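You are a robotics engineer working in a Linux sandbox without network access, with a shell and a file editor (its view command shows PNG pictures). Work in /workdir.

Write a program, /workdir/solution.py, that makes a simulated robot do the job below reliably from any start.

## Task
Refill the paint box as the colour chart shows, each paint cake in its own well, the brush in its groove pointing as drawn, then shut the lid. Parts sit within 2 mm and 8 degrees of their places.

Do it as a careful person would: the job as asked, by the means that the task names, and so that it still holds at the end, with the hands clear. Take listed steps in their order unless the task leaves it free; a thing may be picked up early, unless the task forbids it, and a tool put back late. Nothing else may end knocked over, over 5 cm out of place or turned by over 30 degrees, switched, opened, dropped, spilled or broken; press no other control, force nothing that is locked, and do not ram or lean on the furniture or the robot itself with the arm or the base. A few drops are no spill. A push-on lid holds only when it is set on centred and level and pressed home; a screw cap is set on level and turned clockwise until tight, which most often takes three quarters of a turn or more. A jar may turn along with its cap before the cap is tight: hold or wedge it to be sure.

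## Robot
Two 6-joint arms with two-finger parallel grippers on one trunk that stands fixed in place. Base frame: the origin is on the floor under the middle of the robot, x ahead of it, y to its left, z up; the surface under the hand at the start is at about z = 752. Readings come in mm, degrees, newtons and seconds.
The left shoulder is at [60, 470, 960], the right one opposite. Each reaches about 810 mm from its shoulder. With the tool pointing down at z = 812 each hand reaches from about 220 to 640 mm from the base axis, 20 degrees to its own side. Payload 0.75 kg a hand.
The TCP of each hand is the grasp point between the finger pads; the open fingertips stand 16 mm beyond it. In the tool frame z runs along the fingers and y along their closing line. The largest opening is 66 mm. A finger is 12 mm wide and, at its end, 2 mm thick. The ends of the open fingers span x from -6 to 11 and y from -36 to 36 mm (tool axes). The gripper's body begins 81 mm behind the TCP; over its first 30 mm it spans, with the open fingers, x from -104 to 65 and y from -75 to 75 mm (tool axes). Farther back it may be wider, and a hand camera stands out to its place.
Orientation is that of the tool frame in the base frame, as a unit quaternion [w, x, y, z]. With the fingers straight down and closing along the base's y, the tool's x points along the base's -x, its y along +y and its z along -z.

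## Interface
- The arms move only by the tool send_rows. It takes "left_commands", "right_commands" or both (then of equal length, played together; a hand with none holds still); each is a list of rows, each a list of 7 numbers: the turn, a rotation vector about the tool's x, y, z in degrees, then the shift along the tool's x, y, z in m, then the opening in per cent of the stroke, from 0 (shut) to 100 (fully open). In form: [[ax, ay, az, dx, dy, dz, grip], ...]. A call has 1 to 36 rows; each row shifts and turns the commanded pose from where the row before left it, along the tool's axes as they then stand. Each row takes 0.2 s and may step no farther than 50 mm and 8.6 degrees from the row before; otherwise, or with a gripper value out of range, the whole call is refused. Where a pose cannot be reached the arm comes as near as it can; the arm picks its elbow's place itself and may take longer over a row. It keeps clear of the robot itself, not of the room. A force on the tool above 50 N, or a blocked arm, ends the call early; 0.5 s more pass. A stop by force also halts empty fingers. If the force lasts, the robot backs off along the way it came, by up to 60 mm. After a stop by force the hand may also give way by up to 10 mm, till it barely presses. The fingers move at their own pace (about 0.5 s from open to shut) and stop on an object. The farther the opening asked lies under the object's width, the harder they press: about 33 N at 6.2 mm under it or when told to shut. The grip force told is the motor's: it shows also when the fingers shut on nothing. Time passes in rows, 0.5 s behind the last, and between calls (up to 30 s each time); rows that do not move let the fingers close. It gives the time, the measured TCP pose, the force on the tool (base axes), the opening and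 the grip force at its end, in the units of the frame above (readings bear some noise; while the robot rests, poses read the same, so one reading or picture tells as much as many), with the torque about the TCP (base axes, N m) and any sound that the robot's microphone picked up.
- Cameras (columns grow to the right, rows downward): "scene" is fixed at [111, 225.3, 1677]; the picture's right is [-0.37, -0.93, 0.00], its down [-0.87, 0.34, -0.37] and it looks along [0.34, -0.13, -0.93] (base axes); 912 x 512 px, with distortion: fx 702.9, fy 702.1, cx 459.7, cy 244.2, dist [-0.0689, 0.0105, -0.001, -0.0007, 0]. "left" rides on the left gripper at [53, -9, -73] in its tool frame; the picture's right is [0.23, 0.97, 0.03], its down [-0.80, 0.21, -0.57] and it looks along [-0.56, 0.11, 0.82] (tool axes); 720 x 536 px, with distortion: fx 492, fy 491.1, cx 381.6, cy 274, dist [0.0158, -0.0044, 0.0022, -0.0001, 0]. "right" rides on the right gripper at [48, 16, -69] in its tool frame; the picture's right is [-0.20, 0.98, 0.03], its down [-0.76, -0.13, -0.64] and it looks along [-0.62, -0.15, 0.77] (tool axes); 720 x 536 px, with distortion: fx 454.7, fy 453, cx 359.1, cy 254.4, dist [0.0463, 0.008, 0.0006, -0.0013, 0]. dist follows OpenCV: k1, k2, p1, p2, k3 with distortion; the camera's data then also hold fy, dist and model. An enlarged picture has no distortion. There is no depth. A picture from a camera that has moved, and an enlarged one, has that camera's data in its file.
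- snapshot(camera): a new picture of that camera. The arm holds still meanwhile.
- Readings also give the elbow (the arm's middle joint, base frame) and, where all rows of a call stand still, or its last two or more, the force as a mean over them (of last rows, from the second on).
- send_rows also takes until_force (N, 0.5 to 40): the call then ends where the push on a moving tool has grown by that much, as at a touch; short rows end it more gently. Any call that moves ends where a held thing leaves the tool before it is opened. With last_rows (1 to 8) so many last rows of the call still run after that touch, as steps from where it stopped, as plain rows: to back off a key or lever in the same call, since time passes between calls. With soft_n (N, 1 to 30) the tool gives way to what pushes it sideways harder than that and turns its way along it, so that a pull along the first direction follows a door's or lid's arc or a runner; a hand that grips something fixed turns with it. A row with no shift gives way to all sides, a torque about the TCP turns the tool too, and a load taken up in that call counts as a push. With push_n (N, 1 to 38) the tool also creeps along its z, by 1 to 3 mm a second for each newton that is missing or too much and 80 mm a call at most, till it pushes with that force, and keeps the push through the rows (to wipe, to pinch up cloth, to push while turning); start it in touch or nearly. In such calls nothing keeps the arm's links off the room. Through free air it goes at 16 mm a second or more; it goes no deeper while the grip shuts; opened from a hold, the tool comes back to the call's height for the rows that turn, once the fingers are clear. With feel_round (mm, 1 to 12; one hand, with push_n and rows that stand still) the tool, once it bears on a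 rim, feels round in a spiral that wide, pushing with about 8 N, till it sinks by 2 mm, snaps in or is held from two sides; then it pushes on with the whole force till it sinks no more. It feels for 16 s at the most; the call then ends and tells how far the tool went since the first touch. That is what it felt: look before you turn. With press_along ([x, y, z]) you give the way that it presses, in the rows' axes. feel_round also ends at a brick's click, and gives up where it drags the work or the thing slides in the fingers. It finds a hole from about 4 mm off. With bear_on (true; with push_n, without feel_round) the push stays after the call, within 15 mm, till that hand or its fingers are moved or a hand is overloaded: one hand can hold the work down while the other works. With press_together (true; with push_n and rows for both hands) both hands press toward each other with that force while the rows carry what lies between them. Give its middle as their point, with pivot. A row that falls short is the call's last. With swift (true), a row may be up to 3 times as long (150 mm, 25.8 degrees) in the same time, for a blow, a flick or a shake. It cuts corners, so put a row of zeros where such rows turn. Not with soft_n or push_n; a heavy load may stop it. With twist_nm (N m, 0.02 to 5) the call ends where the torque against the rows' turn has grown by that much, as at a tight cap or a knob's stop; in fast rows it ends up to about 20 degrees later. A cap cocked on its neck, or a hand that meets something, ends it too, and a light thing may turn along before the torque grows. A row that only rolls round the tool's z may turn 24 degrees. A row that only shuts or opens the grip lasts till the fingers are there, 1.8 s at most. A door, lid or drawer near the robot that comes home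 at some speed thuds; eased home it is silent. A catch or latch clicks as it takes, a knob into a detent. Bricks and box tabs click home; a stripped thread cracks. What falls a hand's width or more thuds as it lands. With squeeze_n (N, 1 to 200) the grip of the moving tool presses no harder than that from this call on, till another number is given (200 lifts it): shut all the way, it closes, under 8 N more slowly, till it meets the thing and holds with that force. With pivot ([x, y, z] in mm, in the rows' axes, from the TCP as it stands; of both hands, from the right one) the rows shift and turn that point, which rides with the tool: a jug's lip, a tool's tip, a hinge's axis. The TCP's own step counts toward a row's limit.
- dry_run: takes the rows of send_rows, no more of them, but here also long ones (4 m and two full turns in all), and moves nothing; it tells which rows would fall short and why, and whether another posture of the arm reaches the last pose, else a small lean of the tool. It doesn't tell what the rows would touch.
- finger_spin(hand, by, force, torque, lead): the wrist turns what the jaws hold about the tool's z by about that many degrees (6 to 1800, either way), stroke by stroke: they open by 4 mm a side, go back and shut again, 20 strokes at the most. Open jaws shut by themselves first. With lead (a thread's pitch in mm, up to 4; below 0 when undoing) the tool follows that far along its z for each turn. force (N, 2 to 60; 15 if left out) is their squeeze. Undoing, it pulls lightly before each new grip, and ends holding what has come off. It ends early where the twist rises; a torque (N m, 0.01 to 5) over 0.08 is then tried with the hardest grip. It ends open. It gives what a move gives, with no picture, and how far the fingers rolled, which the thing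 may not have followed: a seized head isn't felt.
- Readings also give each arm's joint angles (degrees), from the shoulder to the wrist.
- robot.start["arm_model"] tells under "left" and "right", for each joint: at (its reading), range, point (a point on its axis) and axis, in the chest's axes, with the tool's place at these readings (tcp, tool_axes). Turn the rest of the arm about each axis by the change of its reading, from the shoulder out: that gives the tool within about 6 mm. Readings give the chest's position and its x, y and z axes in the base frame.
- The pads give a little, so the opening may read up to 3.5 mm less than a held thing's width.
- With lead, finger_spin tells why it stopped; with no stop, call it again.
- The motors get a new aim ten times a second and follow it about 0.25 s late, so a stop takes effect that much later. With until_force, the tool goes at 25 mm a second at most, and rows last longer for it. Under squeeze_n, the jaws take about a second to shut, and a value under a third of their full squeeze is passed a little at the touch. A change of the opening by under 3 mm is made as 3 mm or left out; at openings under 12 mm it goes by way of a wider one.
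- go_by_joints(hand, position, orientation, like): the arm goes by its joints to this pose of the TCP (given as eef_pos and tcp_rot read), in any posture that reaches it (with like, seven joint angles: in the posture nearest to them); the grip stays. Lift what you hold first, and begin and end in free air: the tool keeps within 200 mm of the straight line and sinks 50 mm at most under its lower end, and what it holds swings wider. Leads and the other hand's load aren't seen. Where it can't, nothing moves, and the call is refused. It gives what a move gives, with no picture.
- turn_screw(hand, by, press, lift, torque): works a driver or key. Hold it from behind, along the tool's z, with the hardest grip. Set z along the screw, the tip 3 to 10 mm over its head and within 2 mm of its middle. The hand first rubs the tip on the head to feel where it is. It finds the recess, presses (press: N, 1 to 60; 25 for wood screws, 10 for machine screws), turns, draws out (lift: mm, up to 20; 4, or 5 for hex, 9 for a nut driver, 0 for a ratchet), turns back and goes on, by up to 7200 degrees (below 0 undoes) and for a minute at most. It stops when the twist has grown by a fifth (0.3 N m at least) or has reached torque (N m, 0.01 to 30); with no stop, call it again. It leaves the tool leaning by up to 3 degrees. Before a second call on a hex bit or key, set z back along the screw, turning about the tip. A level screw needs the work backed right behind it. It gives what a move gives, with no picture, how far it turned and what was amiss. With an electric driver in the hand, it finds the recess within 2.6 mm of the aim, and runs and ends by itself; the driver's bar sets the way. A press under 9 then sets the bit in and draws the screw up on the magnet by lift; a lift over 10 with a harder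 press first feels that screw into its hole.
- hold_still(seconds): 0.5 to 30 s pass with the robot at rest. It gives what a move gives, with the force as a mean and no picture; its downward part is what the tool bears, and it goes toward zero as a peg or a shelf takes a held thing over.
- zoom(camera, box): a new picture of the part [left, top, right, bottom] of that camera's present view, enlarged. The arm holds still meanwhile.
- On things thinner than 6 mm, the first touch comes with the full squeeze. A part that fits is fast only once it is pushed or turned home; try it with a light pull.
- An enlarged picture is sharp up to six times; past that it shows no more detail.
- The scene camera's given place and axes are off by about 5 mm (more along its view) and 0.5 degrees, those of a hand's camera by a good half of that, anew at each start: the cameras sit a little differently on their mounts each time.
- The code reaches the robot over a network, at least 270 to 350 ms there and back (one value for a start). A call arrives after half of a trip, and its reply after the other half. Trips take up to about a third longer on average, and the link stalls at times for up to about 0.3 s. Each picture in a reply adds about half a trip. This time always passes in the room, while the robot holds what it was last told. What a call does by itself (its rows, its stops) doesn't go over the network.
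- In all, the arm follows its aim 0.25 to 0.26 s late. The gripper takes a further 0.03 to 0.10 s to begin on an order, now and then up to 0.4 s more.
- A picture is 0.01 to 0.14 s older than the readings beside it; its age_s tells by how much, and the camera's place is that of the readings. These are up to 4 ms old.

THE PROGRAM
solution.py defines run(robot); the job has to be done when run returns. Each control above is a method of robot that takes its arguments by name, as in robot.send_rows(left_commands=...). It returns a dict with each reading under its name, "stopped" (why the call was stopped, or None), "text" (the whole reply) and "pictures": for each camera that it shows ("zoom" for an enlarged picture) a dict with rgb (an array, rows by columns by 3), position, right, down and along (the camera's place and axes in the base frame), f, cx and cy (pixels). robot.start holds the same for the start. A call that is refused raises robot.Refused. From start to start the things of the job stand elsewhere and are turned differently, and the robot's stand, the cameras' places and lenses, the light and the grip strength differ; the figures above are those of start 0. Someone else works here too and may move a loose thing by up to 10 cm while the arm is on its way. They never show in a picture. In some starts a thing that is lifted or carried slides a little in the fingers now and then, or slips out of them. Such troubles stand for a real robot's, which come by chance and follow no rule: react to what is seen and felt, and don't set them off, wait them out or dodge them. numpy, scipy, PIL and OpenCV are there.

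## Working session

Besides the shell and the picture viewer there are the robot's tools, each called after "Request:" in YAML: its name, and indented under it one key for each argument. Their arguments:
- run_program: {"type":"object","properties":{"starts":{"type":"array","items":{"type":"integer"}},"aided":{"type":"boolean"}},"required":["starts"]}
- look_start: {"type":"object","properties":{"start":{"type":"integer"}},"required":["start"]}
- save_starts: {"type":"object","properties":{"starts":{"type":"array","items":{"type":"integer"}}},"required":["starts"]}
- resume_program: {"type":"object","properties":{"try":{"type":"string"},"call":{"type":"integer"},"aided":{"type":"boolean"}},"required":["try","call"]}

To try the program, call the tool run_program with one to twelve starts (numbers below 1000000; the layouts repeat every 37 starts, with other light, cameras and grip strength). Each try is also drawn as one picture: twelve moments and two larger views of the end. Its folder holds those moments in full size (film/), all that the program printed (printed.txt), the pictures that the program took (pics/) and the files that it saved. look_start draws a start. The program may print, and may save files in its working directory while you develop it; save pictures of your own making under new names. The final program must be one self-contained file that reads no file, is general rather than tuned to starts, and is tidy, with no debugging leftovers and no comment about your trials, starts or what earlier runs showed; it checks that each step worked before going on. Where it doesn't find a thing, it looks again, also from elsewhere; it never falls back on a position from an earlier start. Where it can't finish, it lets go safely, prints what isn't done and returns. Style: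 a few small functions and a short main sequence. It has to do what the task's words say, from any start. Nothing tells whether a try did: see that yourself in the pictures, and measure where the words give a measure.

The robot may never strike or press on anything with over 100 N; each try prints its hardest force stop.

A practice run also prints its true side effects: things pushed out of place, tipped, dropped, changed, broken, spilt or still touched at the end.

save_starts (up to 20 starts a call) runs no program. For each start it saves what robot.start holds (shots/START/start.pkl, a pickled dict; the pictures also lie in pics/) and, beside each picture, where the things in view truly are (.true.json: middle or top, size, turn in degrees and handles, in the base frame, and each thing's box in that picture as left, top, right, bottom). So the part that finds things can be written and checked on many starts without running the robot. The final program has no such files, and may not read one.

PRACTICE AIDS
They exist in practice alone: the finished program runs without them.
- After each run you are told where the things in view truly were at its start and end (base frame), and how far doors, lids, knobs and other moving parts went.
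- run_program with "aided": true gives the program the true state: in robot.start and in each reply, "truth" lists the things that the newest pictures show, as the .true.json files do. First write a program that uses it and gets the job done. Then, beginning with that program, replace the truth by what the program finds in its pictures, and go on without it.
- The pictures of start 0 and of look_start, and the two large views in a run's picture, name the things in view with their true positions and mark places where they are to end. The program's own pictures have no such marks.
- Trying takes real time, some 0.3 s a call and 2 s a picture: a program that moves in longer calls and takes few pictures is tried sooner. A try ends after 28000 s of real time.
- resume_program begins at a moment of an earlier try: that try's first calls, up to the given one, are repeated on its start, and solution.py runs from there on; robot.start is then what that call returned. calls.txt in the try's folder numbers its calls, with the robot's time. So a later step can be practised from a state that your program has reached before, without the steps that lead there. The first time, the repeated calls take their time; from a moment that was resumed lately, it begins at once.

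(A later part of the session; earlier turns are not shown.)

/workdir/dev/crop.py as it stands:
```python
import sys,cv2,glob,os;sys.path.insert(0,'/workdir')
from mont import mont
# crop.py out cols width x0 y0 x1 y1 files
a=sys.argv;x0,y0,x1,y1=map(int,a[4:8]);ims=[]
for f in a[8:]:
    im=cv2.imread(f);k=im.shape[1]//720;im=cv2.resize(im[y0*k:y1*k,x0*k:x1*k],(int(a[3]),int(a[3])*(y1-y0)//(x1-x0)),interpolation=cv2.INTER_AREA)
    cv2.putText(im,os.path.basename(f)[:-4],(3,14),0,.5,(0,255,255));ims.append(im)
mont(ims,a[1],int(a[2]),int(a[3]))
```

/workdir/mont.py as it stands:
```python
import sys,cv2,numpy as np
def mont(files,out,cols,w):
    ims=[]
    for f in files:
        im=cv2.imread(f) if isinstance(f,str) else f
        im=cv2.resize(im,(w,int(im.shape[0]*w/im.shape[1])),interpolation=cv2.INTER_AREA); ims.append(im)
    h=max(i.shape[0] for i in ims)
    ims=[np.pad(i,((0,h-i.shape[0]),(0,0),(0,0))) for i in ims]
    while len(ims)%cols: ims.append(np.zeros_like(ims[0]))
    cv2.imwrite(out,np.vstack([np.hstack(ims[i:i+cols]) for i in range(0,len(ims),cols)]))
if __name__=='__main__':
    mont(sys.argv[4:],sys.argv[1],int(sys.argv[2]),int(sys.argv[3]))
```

```bash
cd /workdir && for s in 0 8 11 20; do echo == $s; sed -n '/CARRY/,/FLUSH/p' runs/031_start$s/log.txt | grep -E "CARRY|track|shut|held|PRESSED" | cut -c1-100; done; python3 dev/crop.py v/a1.png 4 440 150 0 650 420 $(for s in 8 11 20; do ls runs/031_start$s/dbg/*track* | tail -1; ls runs/031_start$s/dbg/*held* | sed -n '1p;3p;$p'; done)
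```

```text
== 0
64 CARRY the brush 0.00 left 5.24 0.00 True [-0.00 -0.00 -0.00] 0.00 0.00
67   track [1.23 0.42 1.05 0.20] 0.90 0.10 0.11 0.57
69   track [0.37 -0.04 -0.49 0.03] 0.85 0.15 0.16 0.83
72   track [-0.88 -0.06 -0.04 0.36] 0.64 0.36 0.21 0.92
74   shut 4.00 5.24 [-1.82 0.00 -0.07]
76   held [0.82 -0.20 -0.01 -0.00 -0.01 -0.69] 0.53 0.14 4.00
78   held [-0.18 0.16 -0.01 -0.00 0.03 0.23] 0.39 0.28 4.00
80   held [-0.01 0.04 -0.01 0.00 0.00 0.15] 0.42 0.25 4.00
82   held [0.00 0.06 -0.01 -0.00 0.02 0.25] 0.45 0.23 4.00
84   held [-0.56 0.08 -0.01 0.00 0.00 0.32] 0.48 0.20 4.00
84   PRESSED [-0.78 -0.28 -2.08] 0.88 0.48 [-0.27 -0.10]
87   held [-0.55 0.04 -0.01 0.00 -0.01 0.35] 0.45 0.23 4.00
89   held [-0.41 0.03 -0.01 0.00 -0.00 0.41] 0.46 0.23 4.00
89   PRESSED [0.10 0.28 -2.09] 0.82 0.48 [-0.24 0.00]
== 8
66 CARRY the brush 0.27 left 5.51 -11.00 True [-0.00 0.00 0.00] 0.13 0.13
69   track [-0.03 -0.46 0.06 -0.13] 0.78 0.22 0.30 0.44
71   track [1.05 -0.14 -0.61 -0.42] 0.87 0.13 0.19 0.50
74   track [0.04 0.04 -0.05 0.01] 0.68 0.32 0.06 0.73
76   shut 4.40 5.51 [1.55 0.00 -0.32]
78   held [0.02 0.01 -0.00 0.00 -0.03 0.08] 0.45 0.00 4.40
80   held [0.09 -0.11 -0.00 -0.00 -0.01 -0.01] 0.25 0.21 4.40
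82   held [0.02 0.07 -0.00 -0.00 -0.02 0.08] 0.29 0.16 4.40
90   held [-0.03 0.04 -0.00 -0.00 -0.02 -0.02] 0.30 0.15 4.40
92   held [-0.03 -0.20 -0.00 -0.00 -0.01 -0.34] 0.25 0.21 4.20
92   PRESSED [-0.43 0.71 -2.70] 0.45 0.73 [-0.15 0.25]
== 11
58 CARRY the brush 0.27 left 5.79 11.00 True [0.00 -0.00 -0.00] 0.13 0.13
61   track [1.02 -0.17 -0.44 0.10] 0.96 0.04 0.17 0.83
63   track [-0.58 -0.60 -0.06 0.02] 0.85 0.06 0.26 0.98
66   track [0.22 0.31 -0.00 0.01] 0.80 0.12 0.25 0.92
68   shut 4.70 5.79 [0.66 0.00 -0.42]
70   held [0.02 0.16 -0.00 -0.00 -0.01 -0.46] 0.58 0.02 4.70
73   held [-0.09 -0.20 -0.00 0.00 -0.04 -0.30] 0.40 0.17 4.30
75   held [-0.08 -0.20 -0.00 0.00 -0.05 -0.30] 0.44 0.12 4.30
86   held [-0.08 -0.13 -0.00 0.00 -0.05 -0.17] 0.48 0.08 4.30
92   held [-0.03 -0.08 -0.00 0.00 -0.05 -0.16] 0.47 0.09 4.30
94   held [-0.05 -0.09 -0.00 0.00 -0.04 -0.07] 0.42 0.15 4.30
94   PRESSED [0.53 0.56 -2.94] 0.01 0.83 [0.19 0.20]
== 20
58 CARRY the brush 0.00 left 5.31 0.00 True [0.00 0.00 -0.00] 0.00 0.00
61   track [0.40 0.69 -0.88 -0.12] 0.99 0.01 0.11 0.79
63   track [-0.17 -0.09 -0.31 0.10] 0.86 0.14 0.08 0.80
67   track [0.31 0.14 -0.06 0.03] 0.77 0.23 0.11 0.80
69   shut 4.10 5.31 [1.23 0.00 -0.19]
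71   held [0.61 -0.01 -0.00 0.00 -0.03 0.10] 0.44 0.01 4.10
73   held [-0.11 0.07 -0.00 -0.00 -0.02 0.21] 0.25 0.20 4.10
75   held [-0.06 0.09 -0.00 0.00 -0.02 0.24] 0.27 0.18 4.10
79   held [-0.03 0.32 -0.00 -0.00 -0.02 0.47] 0.37 0.08 4.10
81   held [0.02 0.10 -0.00 0.00 -0.02 0.30] 0.38 0.08 4.10
81   PRESSED [0.90 1.03 -2.91] -0.21 0.60 [0.31 0.36]
84   held [-0.02 0.25 -0.00 0.00 -0.02 0.55] 0.35 0.10 4.10
86   held [0.03 0.00 -0.00 0.00 -0.02 0.24] 0.39 0.07 4.10
86   PRESSED [0.51 0.85 -2.87] -0.52 0.60 [0.49 0.66]
```

View /workdir/v/a1.png

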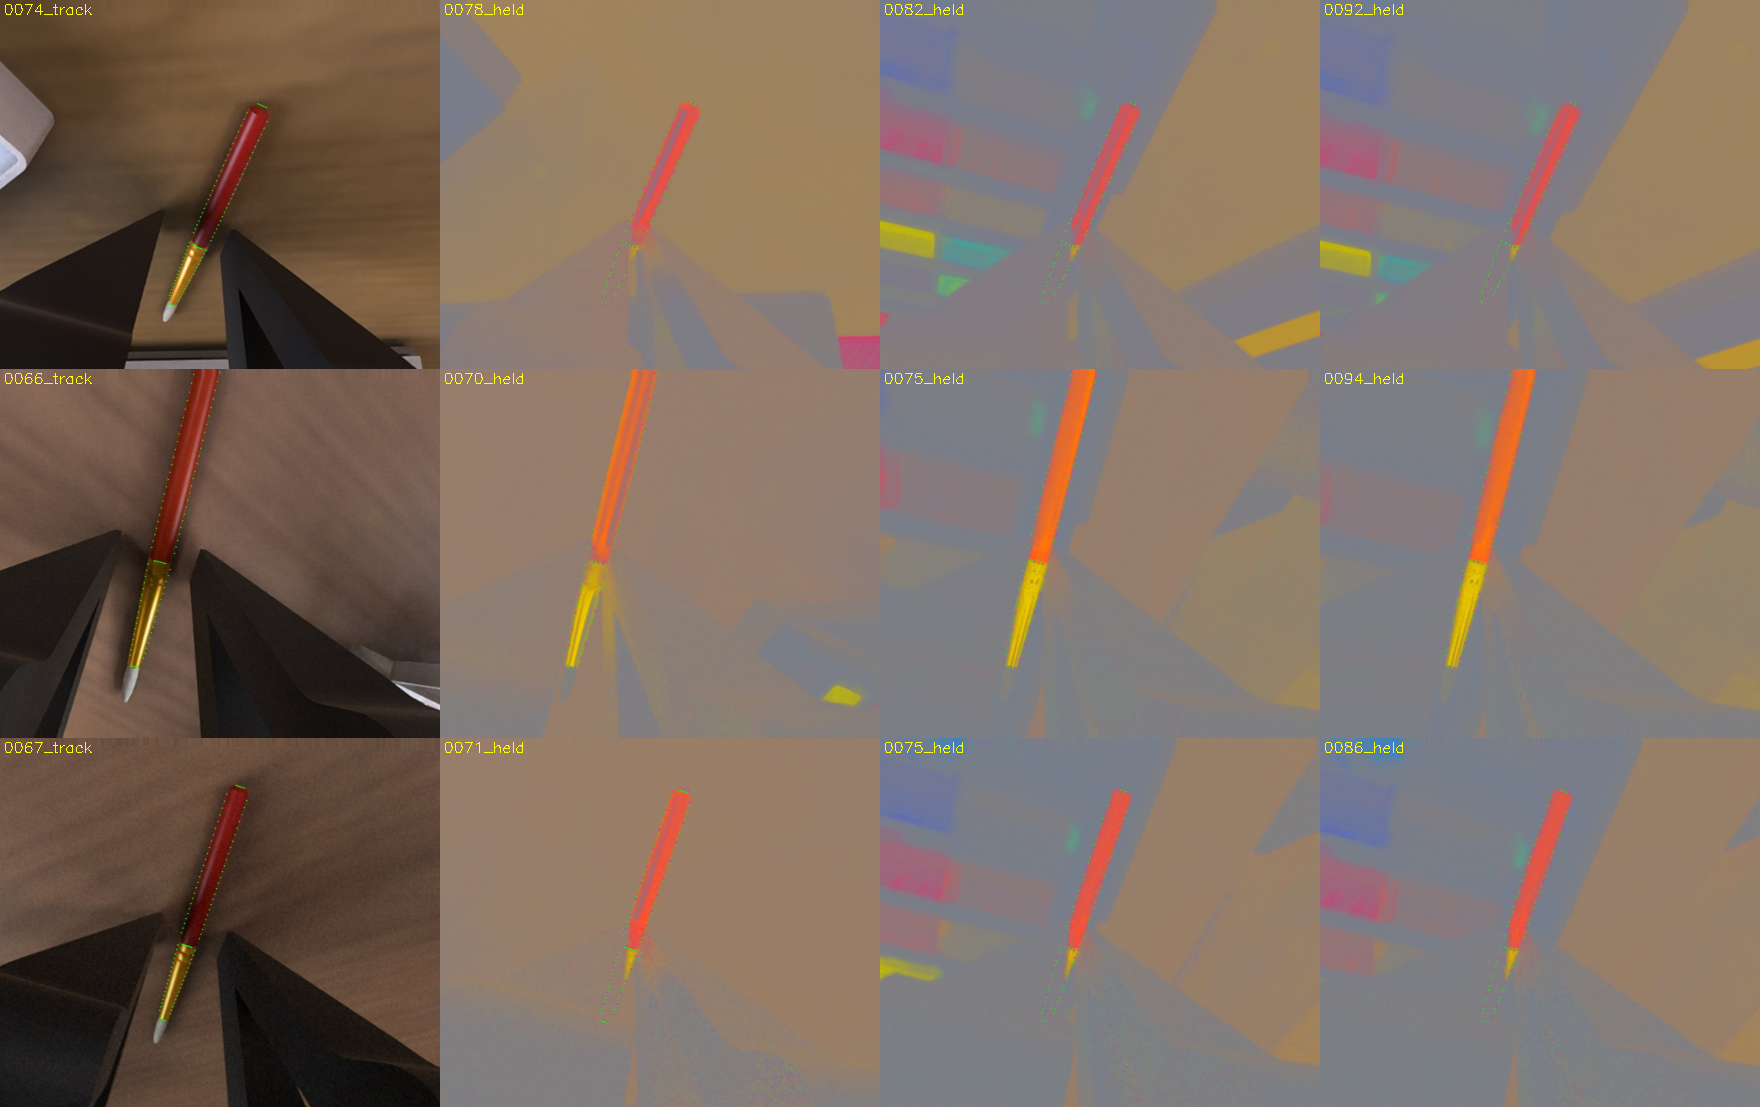

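```bash
cd /workdir && wc -l src/*.py && cat src/base.py
```

```text
  432 src/base.py
  292 src/job.py
  201 src/look.py
  231 src/plan.py
  339 src/see.py
 1495 total
import collections
import contextlib
import copy
import functools
import itertools

import cv2
import numpy as np
from numpy import radians as rad
from numpy.linalg import inv, norm
from scipy.ndimage import gaussian_filter1d
from scipy.optimize import linear_sum_assignment
from scipy.spatial.transform import Rotation

# ---------------------------------------------------------------- geometry

X, Y, Z = np.eye(3)
from dbg import note, show


def shift(x=0.0, y=0.0, z=0.0):
    pose = np.eye(4)
    pose[:3, 3] = x, y, z
    return pose


def turn(vector):
    pose = np.eye(4)
    pose[:3, :3] = cv2.Rodrigues(np.asarray(vector, float))[0]
    return pose


def motion(vector):
    """The pose for a rotation vector followed by three shifts."""
    return shift(*vector[3:6]) @ turn(vector[:3])


def rotation_of(pose):
    return Rotation.from_matrix(pose[:3, :3]).as_rotvec()


def error_of(pose):
    """Three shifts and three turns in degrees."""
    return np.r_[pose[:3, 3], np.degrees(rotation_of(pose))]


def heading(pose):
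    return np.arctan2(pose[1, 0], pose[0, 0])


def levelled(pose):
    return shift(*pose[:3, 3]) @ turn(Z * heading(pose))


def apply(pose, points):
    return np.asarray(points) @ pose[:3, :3].T + pose[:3, 3]


def unit(vectors):
    return vectors / (norm(vectors, axis=-1, keepdims=True) + 1e-12)


def wrap(angle, period=2 * np.pi):
    return (angle + period / 2) % period - period / 2


def grid(*axes):
    return np.array(list(itertools.product(*axes)), float)


def rectangle(x, y, width, height, z=0.0):
    """Four sides, anticlockwise."""
    corners = [(x + i * width / 2, y + j * height / 2, z) for i, j in ((-1, -1), (1, -1), (1, 1), (-1, 1))]
    return list(zip(corners, corners[1:] + corners[:1]))


def edges_of(segments, spacing, trim):
    """Rows of a point and a direction, spread along line segments."""
    rows = []
    for a, b in np.array(segments, float):
        length, way = norm(b - a), unit(b - a)
        count = max(2, int((length - 2 * trim) / spacing) + 1)
        rows += [np.r_[a + way * t, way] for t in np.linspace(trim, length - trim, count)]
    return np.array(rows)


class Block:
    """A cuboid between two corners given in the frame of a pose."""

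    def __init__(self, pose, low, high):
        self.corners = apply(pose, grid(*zip(low, high)))
        self.to_middle, self.half = shift(*-np.add(low, high) / 2) @ inv(pose), np.subtract(high, low) / 2

    def distances(self, points):
        beyond = abs(apply(self.to_middle, points)) - self.half
        return norm(np.maximum(beyond, 0), axis=-1) + np.minimum(beyond.max(-1), 0)


def clearance(blocks, points):
    return min([block.distances(points).min() for block in blocks], default=np.inf)


def robust_fit(misses, x, spread, widths):
    """Gauss-Newton steps that discount misses beyond each width in turn; x is expected within its spread of 0."""
    for width in widths:
        miss = misses(x)
        slopes = np.stack([(misses(x + step) - miss) / 1e-4 for step in np.eye(len(x)) * 1e-4], 1)
        weighted = slopes.T / (4 * (width**2 + miss**2))
        x = x - np.linalg.solve(weighted @ slopes + np.diag(1 / spread**2), weighted @ miss + x / spread**2)
    return x


# ---------------------------------------------------------------- the robot

UPPER_ARM, FOREARM, HAND, ELBOW_BEND = 305.85, 300.0, 199.75, rad(11.227)
SAG, FRICTION = rad([0, 0.70, 0.55, 0, 0.08, 0]), rad([0.33, 0.47, 0.50, 0.04, 0.05, 0.30])
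OPEN, STRETCH = 66.0, 602.0
PLATFORM = Block(np.eye(4), (-400, -700, 700), (176, 700, 842))
FINGERTIP = np.array([2.8, 0.0, 16.0])
# Cross sections of a finger: z, then the limits in x and in y (y from the finger's inner tip).
FINGER = [(16, (-2.1, 7.74), (-0.08, 1.96)), (-20, (-15.0, 15.0), (3.5, 17.7)), (-50, (-25.5, 25), (6, 29))]


class Trouble(Exception):
    """A step did not work out."""


def finger_sections(opening, side):
    return [(grid(xs, ys, [z]) + Y * opening / 2) * [1, side, 1] for z, xs, ys in FINGER]


class Arm:
    """One arm. Its poses are true ones: the readings corrected by the calibrated joint offsets."""

    def __init__(self, robot, side):
        self.robot, self.side = robot, side
        self.sign = 1 if side == "left" else -1
        self.shoulder = np.array([60.0, 470.0 * self.sign, 959.95])
        self.offset = np.zeros(6)
        self.trim = np.zeros((3, 6))
        self.opening = OPEN
        self.aim = None
        self.floor, self.drift = 0.0, np.zeros(2)
        self.clicks = 0
        self.white = np.full(3, 170.0)
        self.held, self.load = None, np.zeros((0, 3))
        self.read(robot.start)
        self.given_mount = inv(self.forward(self.joints)) @ camera_pose(robot.start["pictures"][side])
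        self.mount = self.given_mount

    def forward(self, q):
        swing = turn(Z * q[0])
        elbow = self.shoulder + (swing @ turn(Y * (q[1] + ELBOW_BEND)))[:3, 2] * UPPER_ARM
        wrist = shift(*elbow) @ swing @ turn(Y * (q[1] + q[2])) @ shift(z=FOREARM)
        return wrist @ turn(Z * q[3]) @ turn(Y * q[4]) @ turn(Z * q[5]) @ shift(z=HAND)

    def reach(self, pose):
        return apply(pose, -Z * HAND) - self.shoulder

    def solve(self, pose):
        w = self.reach(pose)
        bend = np.arccos(np.clip((w @ w - UPPER_ARM**2 - FOREARM**2) / (2 * UPPER_ARM * FOREARM), -1, 1))
        lift = np.arctan2(norm(w[:2]), w[2]) - np.arctan2(FOREARM * np.sin(bend), UPPER_ARM + FOREARM * np.cos(bend))
        swing = np.arctan2(w[1], w[0])
        r = (turn(Z * swing) @ turn(Y * (lift + bend))).T @ pose
        return np.array([swing, lift - ELBOW_BEND, bend + ELBOW_BEND, np.arctan2(r[1, 2], r[0, 2]),
                         np.arccos(np.clip(r[2, 2], -1, 1)), np.arctan2(r[2, 1], -r[2, 0])])

    def read(self, reply):
        self.reply = reply
        mirror = np.array([-self.sign, 1, 1, -self.sign, 1, -self.sign])
        q = rad(np.delete(reply[self.side + "_joint angles"], 2)) * mirror
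        # The tool's position is read more finely than the angles.
        slopes = np.array([(self.forward(q + step) - self.forward(q))[:3, 3] / 1e-4 for step in np.eye(6) * 1e-4]).T
        self.joints = q + np.linalg.pinv(slopes) @ (reply[self.side + "_eef_pos"] - self.forward(q)[:3, 3])
        self.width = float(reply[self.side + "_grip_width"])

    @property
    def pose(self):
        return self.forward(self.joints + self.offset)

    def lead(self, q, way):
        """How far the aim must lead joints that move this way (-1, 0 or 1 each), against sag and friction."""
        elbow_load = np.sin(q[1] + q[2])
        load = np.array([1, np.sin(q[1] + ELBOW_BEND) + elbow_load, elbow_load, 1, 1, 1])
        return (FRICTION * way - SAG) * load + self.trim[way + 1, range(6)]

    def call(self, control, **arguments):
        try:
            self.read(control(**arguments))
            self.clicks += "click" in str(self.reply.get("heard"))
            hindrance = self.reply["stopped"]
        except self.robot.Refused as refusal:
            hindrance = refusal
        if hindrance:
            self.aim = None
            raise Trouble(f"the {self.side} arm was stopped: {hindrance}")

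    def anchor(self):
        """Give the arm an absolute aim, from which rows can be counted."""
        aim = self.forward(self.joints + self.lead(self.joints, np.zeros(6, int)))
        quaternion = np.roll(Rotation.from_matrix(aim[:3, :3]).as_quat(), 1)
        self.call(self.robot.go_by_joints, hand=self.side, position=aim[:3, 3].tolist(), orientation=quaternion.tolist(),
                  like=[float(angle) for angle in self.reply[self.side + "_joint angles"]])
        self.aim = aim

    def send(self, steps, **options):
        rows = [np.r_[np.degrees(rotation_of(step)), step[:3, 3] / 1000, np.clip(self.opening / OPEN * 100, 0, 100)].tolist()
                for step in steps]
        for first in range(0, len(rows), 36):
            self.call(self.robot.send_rows, **{self.side + "_commands": rows[first:first + 36]}, **options)

    def within_reach(self, pose):
        """The pose, drawn level towards the shoulder if the arm is too short for it."""
        reach = self.reach(pose)
        return shift(*-max(0, norm(reach[:2]) - np.sqrt(STRETCH**2 - reach[2] ** 2)) * unit(reach[:2])) @ pose

    def between(self, a, b, part):
        """Joints on the straight way between two poses; the wrist rolls evenly and within its range."""
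        roll = self.solve(a)[5] * (1 - part) + self.solve(b)[5] * part
        pose = a * (1 - part) + b * part
        pose[:3, 2] = unit(pose[:3, 2])
        return np.r_[self.solve(self.within_reach(pose))[:5], roll]

    def leg(self, a, b, speed):
        """Joints for each row from pose a to pose b, slowing down at the end."""
        parts = np.linspace(0, 1, 9)
        poses = [self.forward(self.between(a, b, part)) for part in parts]
        steps = [inv(p) @ q for p, q in zip(poses, poses[1:])]
        rows = np.cumsum([0] + [max(norm(s[:3, 3]) / 38, norm(rotation_of(s)) / rad(6.3)) / speed for s in steps])
        to_go = np.r_[0, 0.04, 0.15, 0.4, np.arange(1, rows[-1])]
        return [self.between(a, b, np.interp(rows[-1] - d, rows, parts)) for d in to_go[::-1] if d <= rows[-1]]

    def drive(self, path, **options):
        """Follow true joint angles, aiming ahead of them by the sag and the friction."""
        if self.aim is None:
            self.anchor()
        path = np.array(path) - self.offset
        last, way, steps = self.joints, np.zeros(6, int), []
        for q in path:
            moved = abs(q - last) > rad(0.04)
            way, last = np.where(moved, np.sign(q - last), way).astype(int), np.where(moved, q, last)
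            aim = self.forward(q + self.lead(q, way))
            step = error_of(inv(self.aim) @ aim)
            for rows in range(int(max(norm(step[:3]) / 48, norm(step[3:]) / 8.3)) + 1, 0, -1):
                step = error_of(inv(self.aim) @ aim) / rows
                steps.append(shift(*step[:3]) @ turn(rad(step[3:])))
                self.aim = self.aim @ steps[-1]
        self.send(steps, **options)
        if abs(path[-1] - self.joints).max() > rad(0.9):
            note("   re-anchor", np.degrees(path[-1] - self.joints))
            self.aim = None
        else:
            self.trim[way + 1, range(6)] += 0.12 * abs(way) * np.clip(path[-1] - self.joints, -rad(0.3), rad(0.3))

    def move(self, *poses, speed=1.0):
        stops = [self.pose, *poses]
        self.drive([q for a, b in zip(stops, stops[1:]) for q in self.leg(a, b, speed)])

    def lower(self, goal, frame=np.eye(4), play=np.inf):
        """Come down on a pose, and again while a frame that rides with the tool is off by more than the play.

        Coming from above takes up the joints' friction, so that a press from there goes straight down.
        """
        beyond = np.zeros(3)
        for attempt in range(10):
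            self.move(shift(*beyond + 8 * Z) @ goal, shift(*beyond) @ goal, speed=0.4)
            miss = error_of(inv(goal @ frame) @ self.pose @ frame)
            note("   settle", miss)
            if (abs(miss[:3]) < play).all() or (self.pose - goal)[2, 3] > 4:
                return
            beyond += (goal - self.pose)[:3, 3] / (attempt + 6)

    def press(self, force=2.5, slide=np.zeros(3)):
        """Creep straight down until the hand bears on something with this force, above the joints' friction."""
        for _ in range(3):
            height, axes = self.pose[2, 3], self.pose[:3, :3]
            rows = 6 + int(norm(slide) / 3)
            self.send([shift(*slide @ axes / rows)] * rows, push_n=force, press_along=(-self.forward(self.joints)[2, :3]).tolist())
            self.aim = None
            note("   press", height - self.pose[2, 3], np.array(self.reply[self.side + "_ft_force"]), self.width)
            if self.reply[self.side + "_ft_force"][2] > 5 or height - self.pose[2, 3] < 7:
                return

    def grip(self, opening, **options):
        """Move the fingers while the hand stays put."""
        self.opening = opening
        self.drive([self.joints + self.offset] * 2, **options)

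    def release(self, opening):
        self.held, self.load = None, np.zeros((0, 3))
        self.grip(opening)

    def lift(self, height):
        self.move(shift(z=height) @ self.pose, speed=0.5)

    def fingertips(self):
        return apply(self.pose, np.vstack([finger_sections(self.width, side)[0] for side in (1, -1)]))

    def look(self):
        return Picture(self, self.robot.snapshot(camera=self.side)["pictures"][self.side])


# ---------------------------------------------------------------- pictures

def camera_pose(data):
    axes = Rotation.from_matrix(np.c_[data["right"], data["down"], data["along"]])
    return motion(np.r_[axes.as_rotvec(), data["position"]])


def smooth(image, sigma):
    """Gaussian blur that passes over hidden (NaN) pixels and keeps them hidden."""
    seen = np.isfinite(image).astype(np.float32)
    return cv2.GaussianBlur(np.nan_to_num(image), (0, 0), sigma) / (cv2.GaussianBlur(seen, (0, 0), sigma) + 1e-6) + 0 * image


class Picture:
    """An undistorted hand camera picture. What the fingers hide reads as NaN."""

    def __init__(self, arm, data):
        self.arm, self.width = arm, arm.width
        self.joints = arm.solve(camera_pose(data) @ inv(arm.given_mount))
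        self.f = data["f"]
        self.lens = np.array([[data["f"], 0, data["cx"]], [0, data.get("fy", data["f"]), data["cy"]], [0, 0, 1.0]])
        maps = cv2.initUndistortRectifyMap(self.lens, np.array(data.get("dist", np.zeros(5)), float), None, self.lens,
                                           data["rgb"].shape[1::-1], cv2.CV_32FC1)
        self.rgb = cv2.remap(data["rgb"], *maps, cv2.INTER_CUBIC, borderMode=cv2.BORDER_REPLICATE)
        self.hide_fingers()
        if len(arm.load):
            self.hide(apply(inv(arm.mount), arm.load))

    @property
    def tool(self):
        return self.arm.forward(self.joints + self.arm.offset)

    @property
    def pose(self):
        return self.tool @ self.arm.mount

    def pixels(self, points):
        """Where points of the camera's frame lie in the picture."""
        return (points / np.maximum(points[..., 2:], 1e-3)) @ self.lens[:2].T

    def hide(self, points, margin=5):
        hull = cv2.convexHull(np.clip(self.pixels(points), -9999, 9999).round().astype(np.int32))
        cv2.fillConvexPoly(self.hidden, hull, 1)
        cv2.polylines(self.hidden, [hull], True, 1, margin)
        self.image.cache_clear()

    def hide_fingers(self):
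        self.hidden = np.zeros(self.rgb.shape[:2], np.uint8)
        for side in (1, -1):
            sections = apply(inv(self.arm.mount), finger_sections(self.width, side))
            for pair in zip(sections, sections[1:]):
                self.hide(np.vstack(pair))

    def hues(self):
        """The same picture without its light and shade."""
        other, logs = copy.copy(self), np.log(cv2.GaussianBlur(np.float32(self.rgb), (0, 0), 0.6) + 6)
        other.rgb = 128 + 100 * (logs - logs.mean(2, keepdims=True))
        return other

    @functools.lru_cache(maxsize=6)
    def image(self, blur):
        image = cv2.GaussianBlur(self.rgb.astype(np.float32), (0, 0), blur)
        image[self.hidden > 0] = np.nan
        return image

    def at(self, pixels, blur=0.7):
        where = np.clip(pixels, -9, 9999).astype(np.float32).reshape(-1, pixels.shape[-2], 2)
        colours = cv2.remap(self.image(blur), where, None, cv2.INTER_LINEAR, borderValue=(np.nan,) * 3)
        return colours.reshape(*pixels.shape[:-1], 3)

    def colours(self, pose, points, blur=1.5):
        return self.at(self.pixels(apply(inv(self.pose) @ pose, points)), blur)

    def flat(self, plane, size, step):
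        """The x-y plane of a pose seen square on, with its origin in the middle."""
        w, h = int(size[0] / step), int(size[1] / step)
        to_camera = (inv(self.pose) @ plane)[:3, [0, 1, 3]] @ [[step, 0, step * (1 - w) / 2], [0, step, step * (1 - h) / 2], [0, 0, 1]]
        flat = cv2.warpPerspective(self.image(0.7 if step < 2 else 1.5), self.lens @ to_camera, (w, h),
                                   flags=cv2.INTER_LINEAR | cv2.WARP_INVERSE_MAP, borderValue=(np.nan,) * 3)
        flat[np.add.outer(np.arange(h) * to_camera[2, 1], np.arange(w) * to_camera[2, 0]) + to_camera[2, 2] < 20] = np.nan
        return flat

    def find_edges(self, view, edges, reach, signed):
        """Search across each model edge for the steepest step (from dark on its left to light, if signed)."""
        points = apply(view, edges[:, :3])
        start = self.pixels(points)
        across = unit(self.pixels(apply(view, edges[:, :3] + 0.1 * edges[:, 3:])) - start)[:, ::-1] * [-1, 1]
        span = np.maximum(reach * self.f / np.maximum(points[:, 2], 20), 2.5)
        offsets = np.linspace(-1, 1, 31) * span[:, None]
        profile = self.at(start[:, None] + across[:, None] * offsets[..., None], 0.7 if np.median(span) < 12 else 1.5)
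        slope = np.gradient(profile, axis=1) / (span[:, None, None] / 15)
        slope = slope.mean(2) if signed else np.sqrt((slope**2).mean(2))
        seen = np.isfinite(slope).all(1)
        slope = gaussian_filter1d(np.nan_to_num(slope), np.clip(8 / np.median(span), 0.6, 3), axis=1)
        peak = slope.argmax(1)
        found = seen & (peak > 0) & (peak < 30) & (slope.max(1) > 2)
        rows, peak = np.arange(len(peak)), np.clip(peak, 1, 29)
        a, b, c = slope[rows, peak - 1], slope[rows, peak], slope[rows, peak + 1]
        offset = offsets[rows, peak] + span / 15 * np.clip((a - c) / (2 * (a - 2 * b + c) - 1e-9), -1, 1)
        return start + across * offset[:, None], across, seen, found

    def slide(self, pose, edges, moves, gap=0.5):
        """Of small moves (rows of a rotation vector and shifts), the one that lays the edges on the most colour steps."""
        view = inv(self.pose) @ pose
        start = self.pixels(apply(view, edges[:, :3]))
        across = unit(self.pixels(apply(view, edges[:, :3] + 0.1 * edges[:, 3:])) - start)[:, ::-1] * [-1, 1]
        across *= max(1, gap * self.f / max(view[2, 3], 20))
        points = edges[:, :3] @ Rotation.from_rotvec(-moves[:, :3]).as_matrix() + moves[:, None, 3:]
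        pixels = self.pixels(apply(view, points))
        steps = norm(self.at(pixels + across) - self.at(pixels - across), axis=2)
        return pose @ motion(moves[np.nan_to_num(steps / (steps + 15), nan=0.4).sum(1).argmax()])

    def fit(self, pose, edges, reaches, freedom=(10, 10, 10, 50, 50, 50), signed=True, tolerance=0.7):
        """Fit a model's edges to the picture; freedom is how far it may turn (degrees) and shift.

        Returns the pose and the shares of the edges that match and that are in view but do not.
        """
        view, change = inv(self.pose) @ pose, np.zeros(6)
        spread = np.r_[rad(freedom[:3]), freedom[3:]]
        scale = self.f / max(np.median(apply(view, edges[:, :3])[:, 2]), 20)
        for reach in reaches:
            pixels, across, seen, found = self.find_edges(view @ motion(change), edges, reach, signed)

            def misses(change):
                return ((self.pixels(apply(view @ motion(change), edges[found, :3])) - pixels[found]) * across[found]).sum(1)

            change = robust_fit(misses, change, spread, np.maximum(0.35, reach * scale * np.array([0.3, 0.2, 0.15, 0.1, 0.1])))
        matched = (abs(misses(change)) < tolerance).sum() / len(edges)
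        return pose @ motion(change), matched, seen.mean() - matched
```

```bash
cd /workdir && cat src/job.py
```

```text
from look import *

# ---------------------------------------------------------------- handling

SQUEEZE = 25  # newtons
GAP = 2.4  # how far over the tray a part is lined up with its place


def track(scene, part, picture, span, depth):
    """Bring a lying part's pose up to date."""
    part.pose[2, 3] = scene.table + picture.arm.floor + part.size[2] / 2
    pose, matched, missed = fit_part(part, picture, part.pose, span, depth)
    clear = stands_out(part, picture, pose)
    note("  track", error_of(inv(part.pose) @ pose)[[0, 1, 2, 5]], matched, missed, mismatch(part, colour_of(part, picture, pose)), clear)
    show("track", picture, (pose, outline(part, picture, pose)), scene=scene, part=part)
    if matched < max(0.15, (0.5 - 0.3 * clear) * missed) or clear < 0.08:
        raise Trouble(f"{part.name} is not where it was")
    part.pose = pose


def feel_table(scene, part, arm, grasp):
    """Set the open fingers down on the table on either side of a part, and note its height."""
    for _ in range(2):
        travel(scene, arm, shift(z=14 - part.bare) @ part.pose @ grasp)
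        track(scene, part, arm.look(), 5, 0.3)
        arm.lower(shift(z=4.5 - part.bare) @ part.pose @ grasp, inv(grasp), np.array([2, 2, 3]))
        arm.press()
        felt = arm.fingertips()[:, 2].min() - scene.table - 0.4
        note("  felt", felt, arm.floor, error_of(inv(part.pose) @ arm.pose @ inv(grasp)))
        if felt < arm.floor + 4.5:
            arm.floor = felt
            return
    raise Trouble(f"the fingers did not get down beside {part.name}")


def take(scene, part, way):
    """Pick a part up, with as much of it left bare below the fingertips as it needs."""
    arm, grasp, box = way.arm, inv(part.pose) @ way.pose @ way.hold, scene.box
    arm.opening = max(way.opening, 40)
    hover(scene, arm, part.pose @ grasp)
    picture, arm.opening = arm.look(), way.opening
    track(scene, part, picture, 9, 1)
    if follow_box(scene, picture) and norm((scene.box - box)[:2, 3]) > 12:
        raise Trouble("the paint box has moved")
    scene.box = box
    feel_table(scene, part, arm, grasp)
    for _ in range(6):
        track(scene, part, arm.look(), 4, 0.1)
        if part.bare:
            arm.lower(part.pose @ grasp, inv(grasp), np.array([1.6, 1.6, 0.75]))
        arm.grip(0, squeeze_n=SQUEEZE)
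        if abs(arm.width - way.span + 0.5) > 2:
            break
        held = shift(*(inv(arm.pose) @ part.pose - inv(way.hold))[:3, 3] * [1, 0, 1]) @ inv(way.hold)
        note("  shut", arm.width, way.span, error_of(way.hold @ held)[:3])
        if not part.bare or (abs((way.hold @ held)[:3, 3]) < (2.5, 2.5, 0.95)).all():
            arm.held, arm.load = held, body(part, held).corners
            arm.lift(30)
            arm.held = in_hand(scene, part, arm.look(), held)
            return
        part.pose, grasp = levelled(arm.pose @ held), inv(levelled(arm.pose @ inv(way.hold))) @ arm.pose
        arm.grip(way.opening)
    raise Trouble(f"{part.name} was not gripped")


def in_hand(scene, part, picture, held):
    """Where a part sits between the fingers."""
    picture = part.shown(picture)
    picture.hide_fingers()
    pose, along = picture.tool @ held, np.round(unit(held[0, :3] * [1, 1, 0]))
    edges = outline(part, picture, pose)
    slid = picture.slide(pose, edges, np.outer(np.arange(-2.1, 2.2, 0.3), np.r_[0, 0, 0, along]))
    fitted, matched, missed = picture.fit(slid, edges, (1.0, 0.8, 0.6), (0.2, 0.2, 1, 0.7, 0.7, 0.05), signed=False, tolerance=1.0)
    note("  held", error_of(inv(pose) @ fitted), matched, missed, picture.width)
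    show("held", picture, (fitted, edges), (pose, edges[::3]), scene=scene, part=part)
    return inv(picture.tool) @ fitted


def sight_seat(scene, part, arm, seat, trust=0.3):
    """How far the camera shows a held part from a pose in the box, in the box's axes."""
    picture, before = arm.look(), scene.box
    if not follow_box(scene, picture) or norm((scene.box - before)[:3, 3]) > 12:
        raise Trouble("the paint box has moved")
    slip = error_of(inv(arm.held) @ in_hand(scene, part, picture, arm.held))
    arm.held = arm.held @ shift(*trust * slip[:3])
    miss = error_of(inv(scene.box @ shift(*seat[:3, 3])) @ picture.tool @ arm.held @ inv(turn(rotation_of(seat))))
    note("  miss", miss)
    return miss


def insert(scene, part, arm, seat):
    """Lower a part into its place until the fingertips stand on the tray, and let go."""
    seat = shift(z=GAP - body(part, seat).corners[:, 2].min()) @ seat
    hover(scene, arm, scene.box @ seat @ inv(arm.held))
    sight_seat(scene, part, arm, seat)
    travel(scene, arm, shift(z=9) @ scene.box @ seat @ inv(arm.held))
    sight_seat(scene, part, arm, seat)
    for attempt in range(10):
        start = shift(*-arm.drift) @ seat
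        arm.lower(scene.box @ start @ inv(arm.held), arm.held @ inv(turn(rotation_of(seat))), part.play)
        if (abs(sight_seat(scene, part, arm, start)[[0, 1, 5]]) < np.r_[part.play[:2] + 0.15, 1.2] * 1.1**attempt).all():
            arm.press()
            miss = sight_seat(scene, part, arm, seat, trust=0)
            arm.drift = np.clip(arm.drift + 0.35 * miss[:2], -1.8, 1.8)
            height = apply(inv(scene.box), arm.fingertips())[:, 2].min()
            note("  PRESSED", miss[:3], height, apply(inv(arm.pose @ arm.held), arm.fingertips())[:, 2].min() + part.size[2] / 2, arm.drift)
            if min(height, miss[2] + GAP + part.bare + 0.3) < 1.2 and (abs(miss[:2]) < part.slack).all():
                return arm.release(max(arm.width + 5, 12.5))
    raise Trouble(f"{part.name} could not be lined up")


def check_seat(scene, part, arm):
    """Feel with the shut fingers that a part which was just let go lies flush with the tray."""
    pose = arm.pose
    arm.lift(14)
    picture = arm.look()
    show("after", picture, scene=scene, part=part)
    arm.grip(0)
    arm.lower(shift(z=6) @ pose)
    arm.press()
    height = (arm.pose - pose)[2, 3]
    note("  FLUSH", height, arm.width, (arm.pose - pose)[:2, 3])
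    if arm.width > 3 or abs(height) > 2.4:
        raise Trouble(f"{part.name} did not sink into its place")
    part.done = True
    if isinstance(part, Cake):
        scene.well_colours[part.well] = 0.9 * part.colour
    arm.lift(30)


def put_down(scene, part, way):
    arm, goal = way.arm, shift(z=way.arm.floor) @ way.pose @ inv(way.arm.held)
    travel(scene, arm, shift(z=25) @ goal)
    arm.lower(shift(z=4) @ goal)
    arm.press()
    part.pose = levelled(arm.pose @ arm.held)
    arm.release(arm.width + 12)
    arm.lift(30)


def make_room(scene, cost_in):
    """Slide the box a little with the fingertips on its tray, if that makes the next step less awkward."""
    find_box(scene, nearest_arm(scene, scene.box[:3, 3]))
    slide = plan_room(scene, cost_in)
    note("ROOM", slide)
    if slide is None:
        return
    middle = scene.box[:3, 3]
    cost, arm, pose = plan_press(scene, middle, slide)
    if cost < np.inf:
        arm.opening = 0
        travel(scene, arm, shift(z=20) @ pose)
        arm.lower(shift(z=4) @ pose)
        arm.press()
        arm.press(slide=slide)
        arm.lift(30)
        scene.box = shift(*slide) @ scene.box
        find_box(scene, arm)
        note("  slid", scene.box[:3, 3] - middle)


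def rise(scene, arm):
    """Draw the fingers straight up, clear of the box's tray and of what lies on the table."""
    arm.lift(max(5, scene.table + 50 - arm.fingertips()[:, 2].min()))


def let_go(scene, arm):
    """Set down whatever is still held right below the hand."""
    if arm.held is not None and arm.width > 2:
        arm.move(shift(z=min(0, scene.table + 35 - arm.fingertips()[:, 2].min())) @ arm.pose, speed=0.4)
        arm.press()
    arm.release(arm.width + 8)
    rise(scene, arm)


def recover(scene, part, way):
    """After a mishap: put a part that is still held back on the table, or else count it as missing."""
    arm = way.arm
    for _ in range(3):
        if arm.held is not None and arm.width > way.span - 2.5:
            with contextlib.suppress(Trouble):
                rise(scene, arm)
                find_box(scene, arm)
                return put_down(scene, part, plan_rest(scene, part, way.kind))
    part.pose, part.last_seen = None, arm.pose[:3, 3]
    let_go(scene, arm)
    arm.opening = OPEN
    find_box(scene, nearest_arm(scene, scene.box[:3, 3]))


def carry(scene, part):
    """Take a part to its place in the box, or to a spot from which that is easier."""
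    cost, taking, putting, home = plan_carry(scene, part)
    note("CARRY", part.name, cost, taking.arm.side, taking.span, np.degrees(taking.kind[2]), home, error_of(inv(part.pose) @ taking.pose)[3:], taking.cost, putting.cost)
    if cost > 12:
        make_room(scene, lambda moved: sum(min(way.cost for way in ways.values()) for ways in takes_and_puts(moved, part)))
        cost, taking, putting, home = plan_carry(scene, part)
    if cost == np.inf:
        return
    seat = inv(scene.box) @ putting.pose
    try:
        take(scene, part, taking)
        if home:
            insert(scene, part, taking.arm, seat)
            check_seat(scene, part, taking.arm)
        else:
            put_down(scene, part, putting)
    except Trouble as trouble:
        print(f"Trying again: {trouble}")
        note("TROUBLE", trouble)
        show("trouble", taking.arm.look(), scene=scene, part=part)
        recover(scene, part, taking)


def fill(scene, parts):
    """Bring parts of one kind into the box, the nearest first."""
    tries = collections.Counter()
    while todo := [part for part in parts if not part.done and tries[part] < 6]:
        missing = [part for part in todo if part.pose is None]
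        if missing:
            search(scene, [part for part in parts if not part.done])
            tries.update(3 * [part for part in missing if part.pose is None])
        else:
            part = min(todo, key=lambda part: (tries[part] // 2, norm((part.pose - scene.box)[:3, 3])))
            tries[part] += 1
            carry(scene, part)


def lower_lid(scene):
    """Lead the lid down between the open fingers, and look whether it is down."""
    for _ in range(4):
        make_room(scene, lambda moved: plan_sweep(moved)[0])
        box, (cost, arm, poses) = scene.box, plan_sweep(scene)
        note("SWEEP", cost)
        if cost == np.inf or (inv(levelled(scene.chart)) @ box)[1, 3] < TABLE_EDGE + 30:
            continue
        arm.opening = SWEEP_OPENING
        travel(scene, arm, shift(z=45) @ poses[0])
        follow_box(scene, arm.look())
        if norm((scene.box - box)[:2, 3]) < 8:
            arm.lower(poses[0])
            arm.drive([arm.solve(pose) for pose in poses])
            arm.lift(60)
            if find_lid(scene, arm):
                scene.lid = 0.0
                return
    raise Trouble("the lid could not be lowered")


def shut_lid(scene):
    """Lower the lid, then press on it behind its catch, harder each time, until it has clicked."""
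    clicks = sum(arm.clicks for arm in scene.arms)
    lower_lid(scene)
    for force, distance in ((16, 68), (28, 68), (38, 70), (38, 76), (38, 80)):
        _, arm, pose = plan_press(scene, apply(scene.lid_frame(0), np.array([0, distance, -5.7]) * scene.scale))
        arm.opening = 0
        travel(scene, arm, shift(z=30) @ pose)
        arm.lower(shift(z=7) @ pose)
        arm.press(force)
        note("  pressed", force, arm.clicks, (arm.pose - pose)[:3, 3])
        arm.lift(40)
        arm.opening = OPEN
        if find_lid(scene, arm) and sum(arm.clicks for arm in scene.arms) > clicks:
            return
    raise Trouble("the lid did not click shut")


def withdraw(scene):
    """Leave the hands empty and clear of the table."""
    for _ in range(3):
        with contextlib.suppress(Trouble):
            if scene.busy is not None:
                if scene.busy.held is not None:
                    let_go(scene, scene.busy)
                park(scene, scene.busy)


def run(robot):
    scene = Scene(robot)
    try:
        survey(scene)
        cakes, brush = scene.parts[:-1], scene.parts[-1:]
        find_parts(scene, brush, scene.pictures)
        find_parts(scene, cakes, scene.pictures)
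        fill(scene, cakes)
        fill(scene, brush)
        if not all(part.done for part in scene.parts):
            raise Trouble("the lid stays open without " + ", ".join(part.name for part in scene.parts if not part.done))
        shut_lid(scene)
    except (Trouble, robot.Refused) as trouble:
        print(f"Not done: {trouble}")
    withdraw(scene)
```

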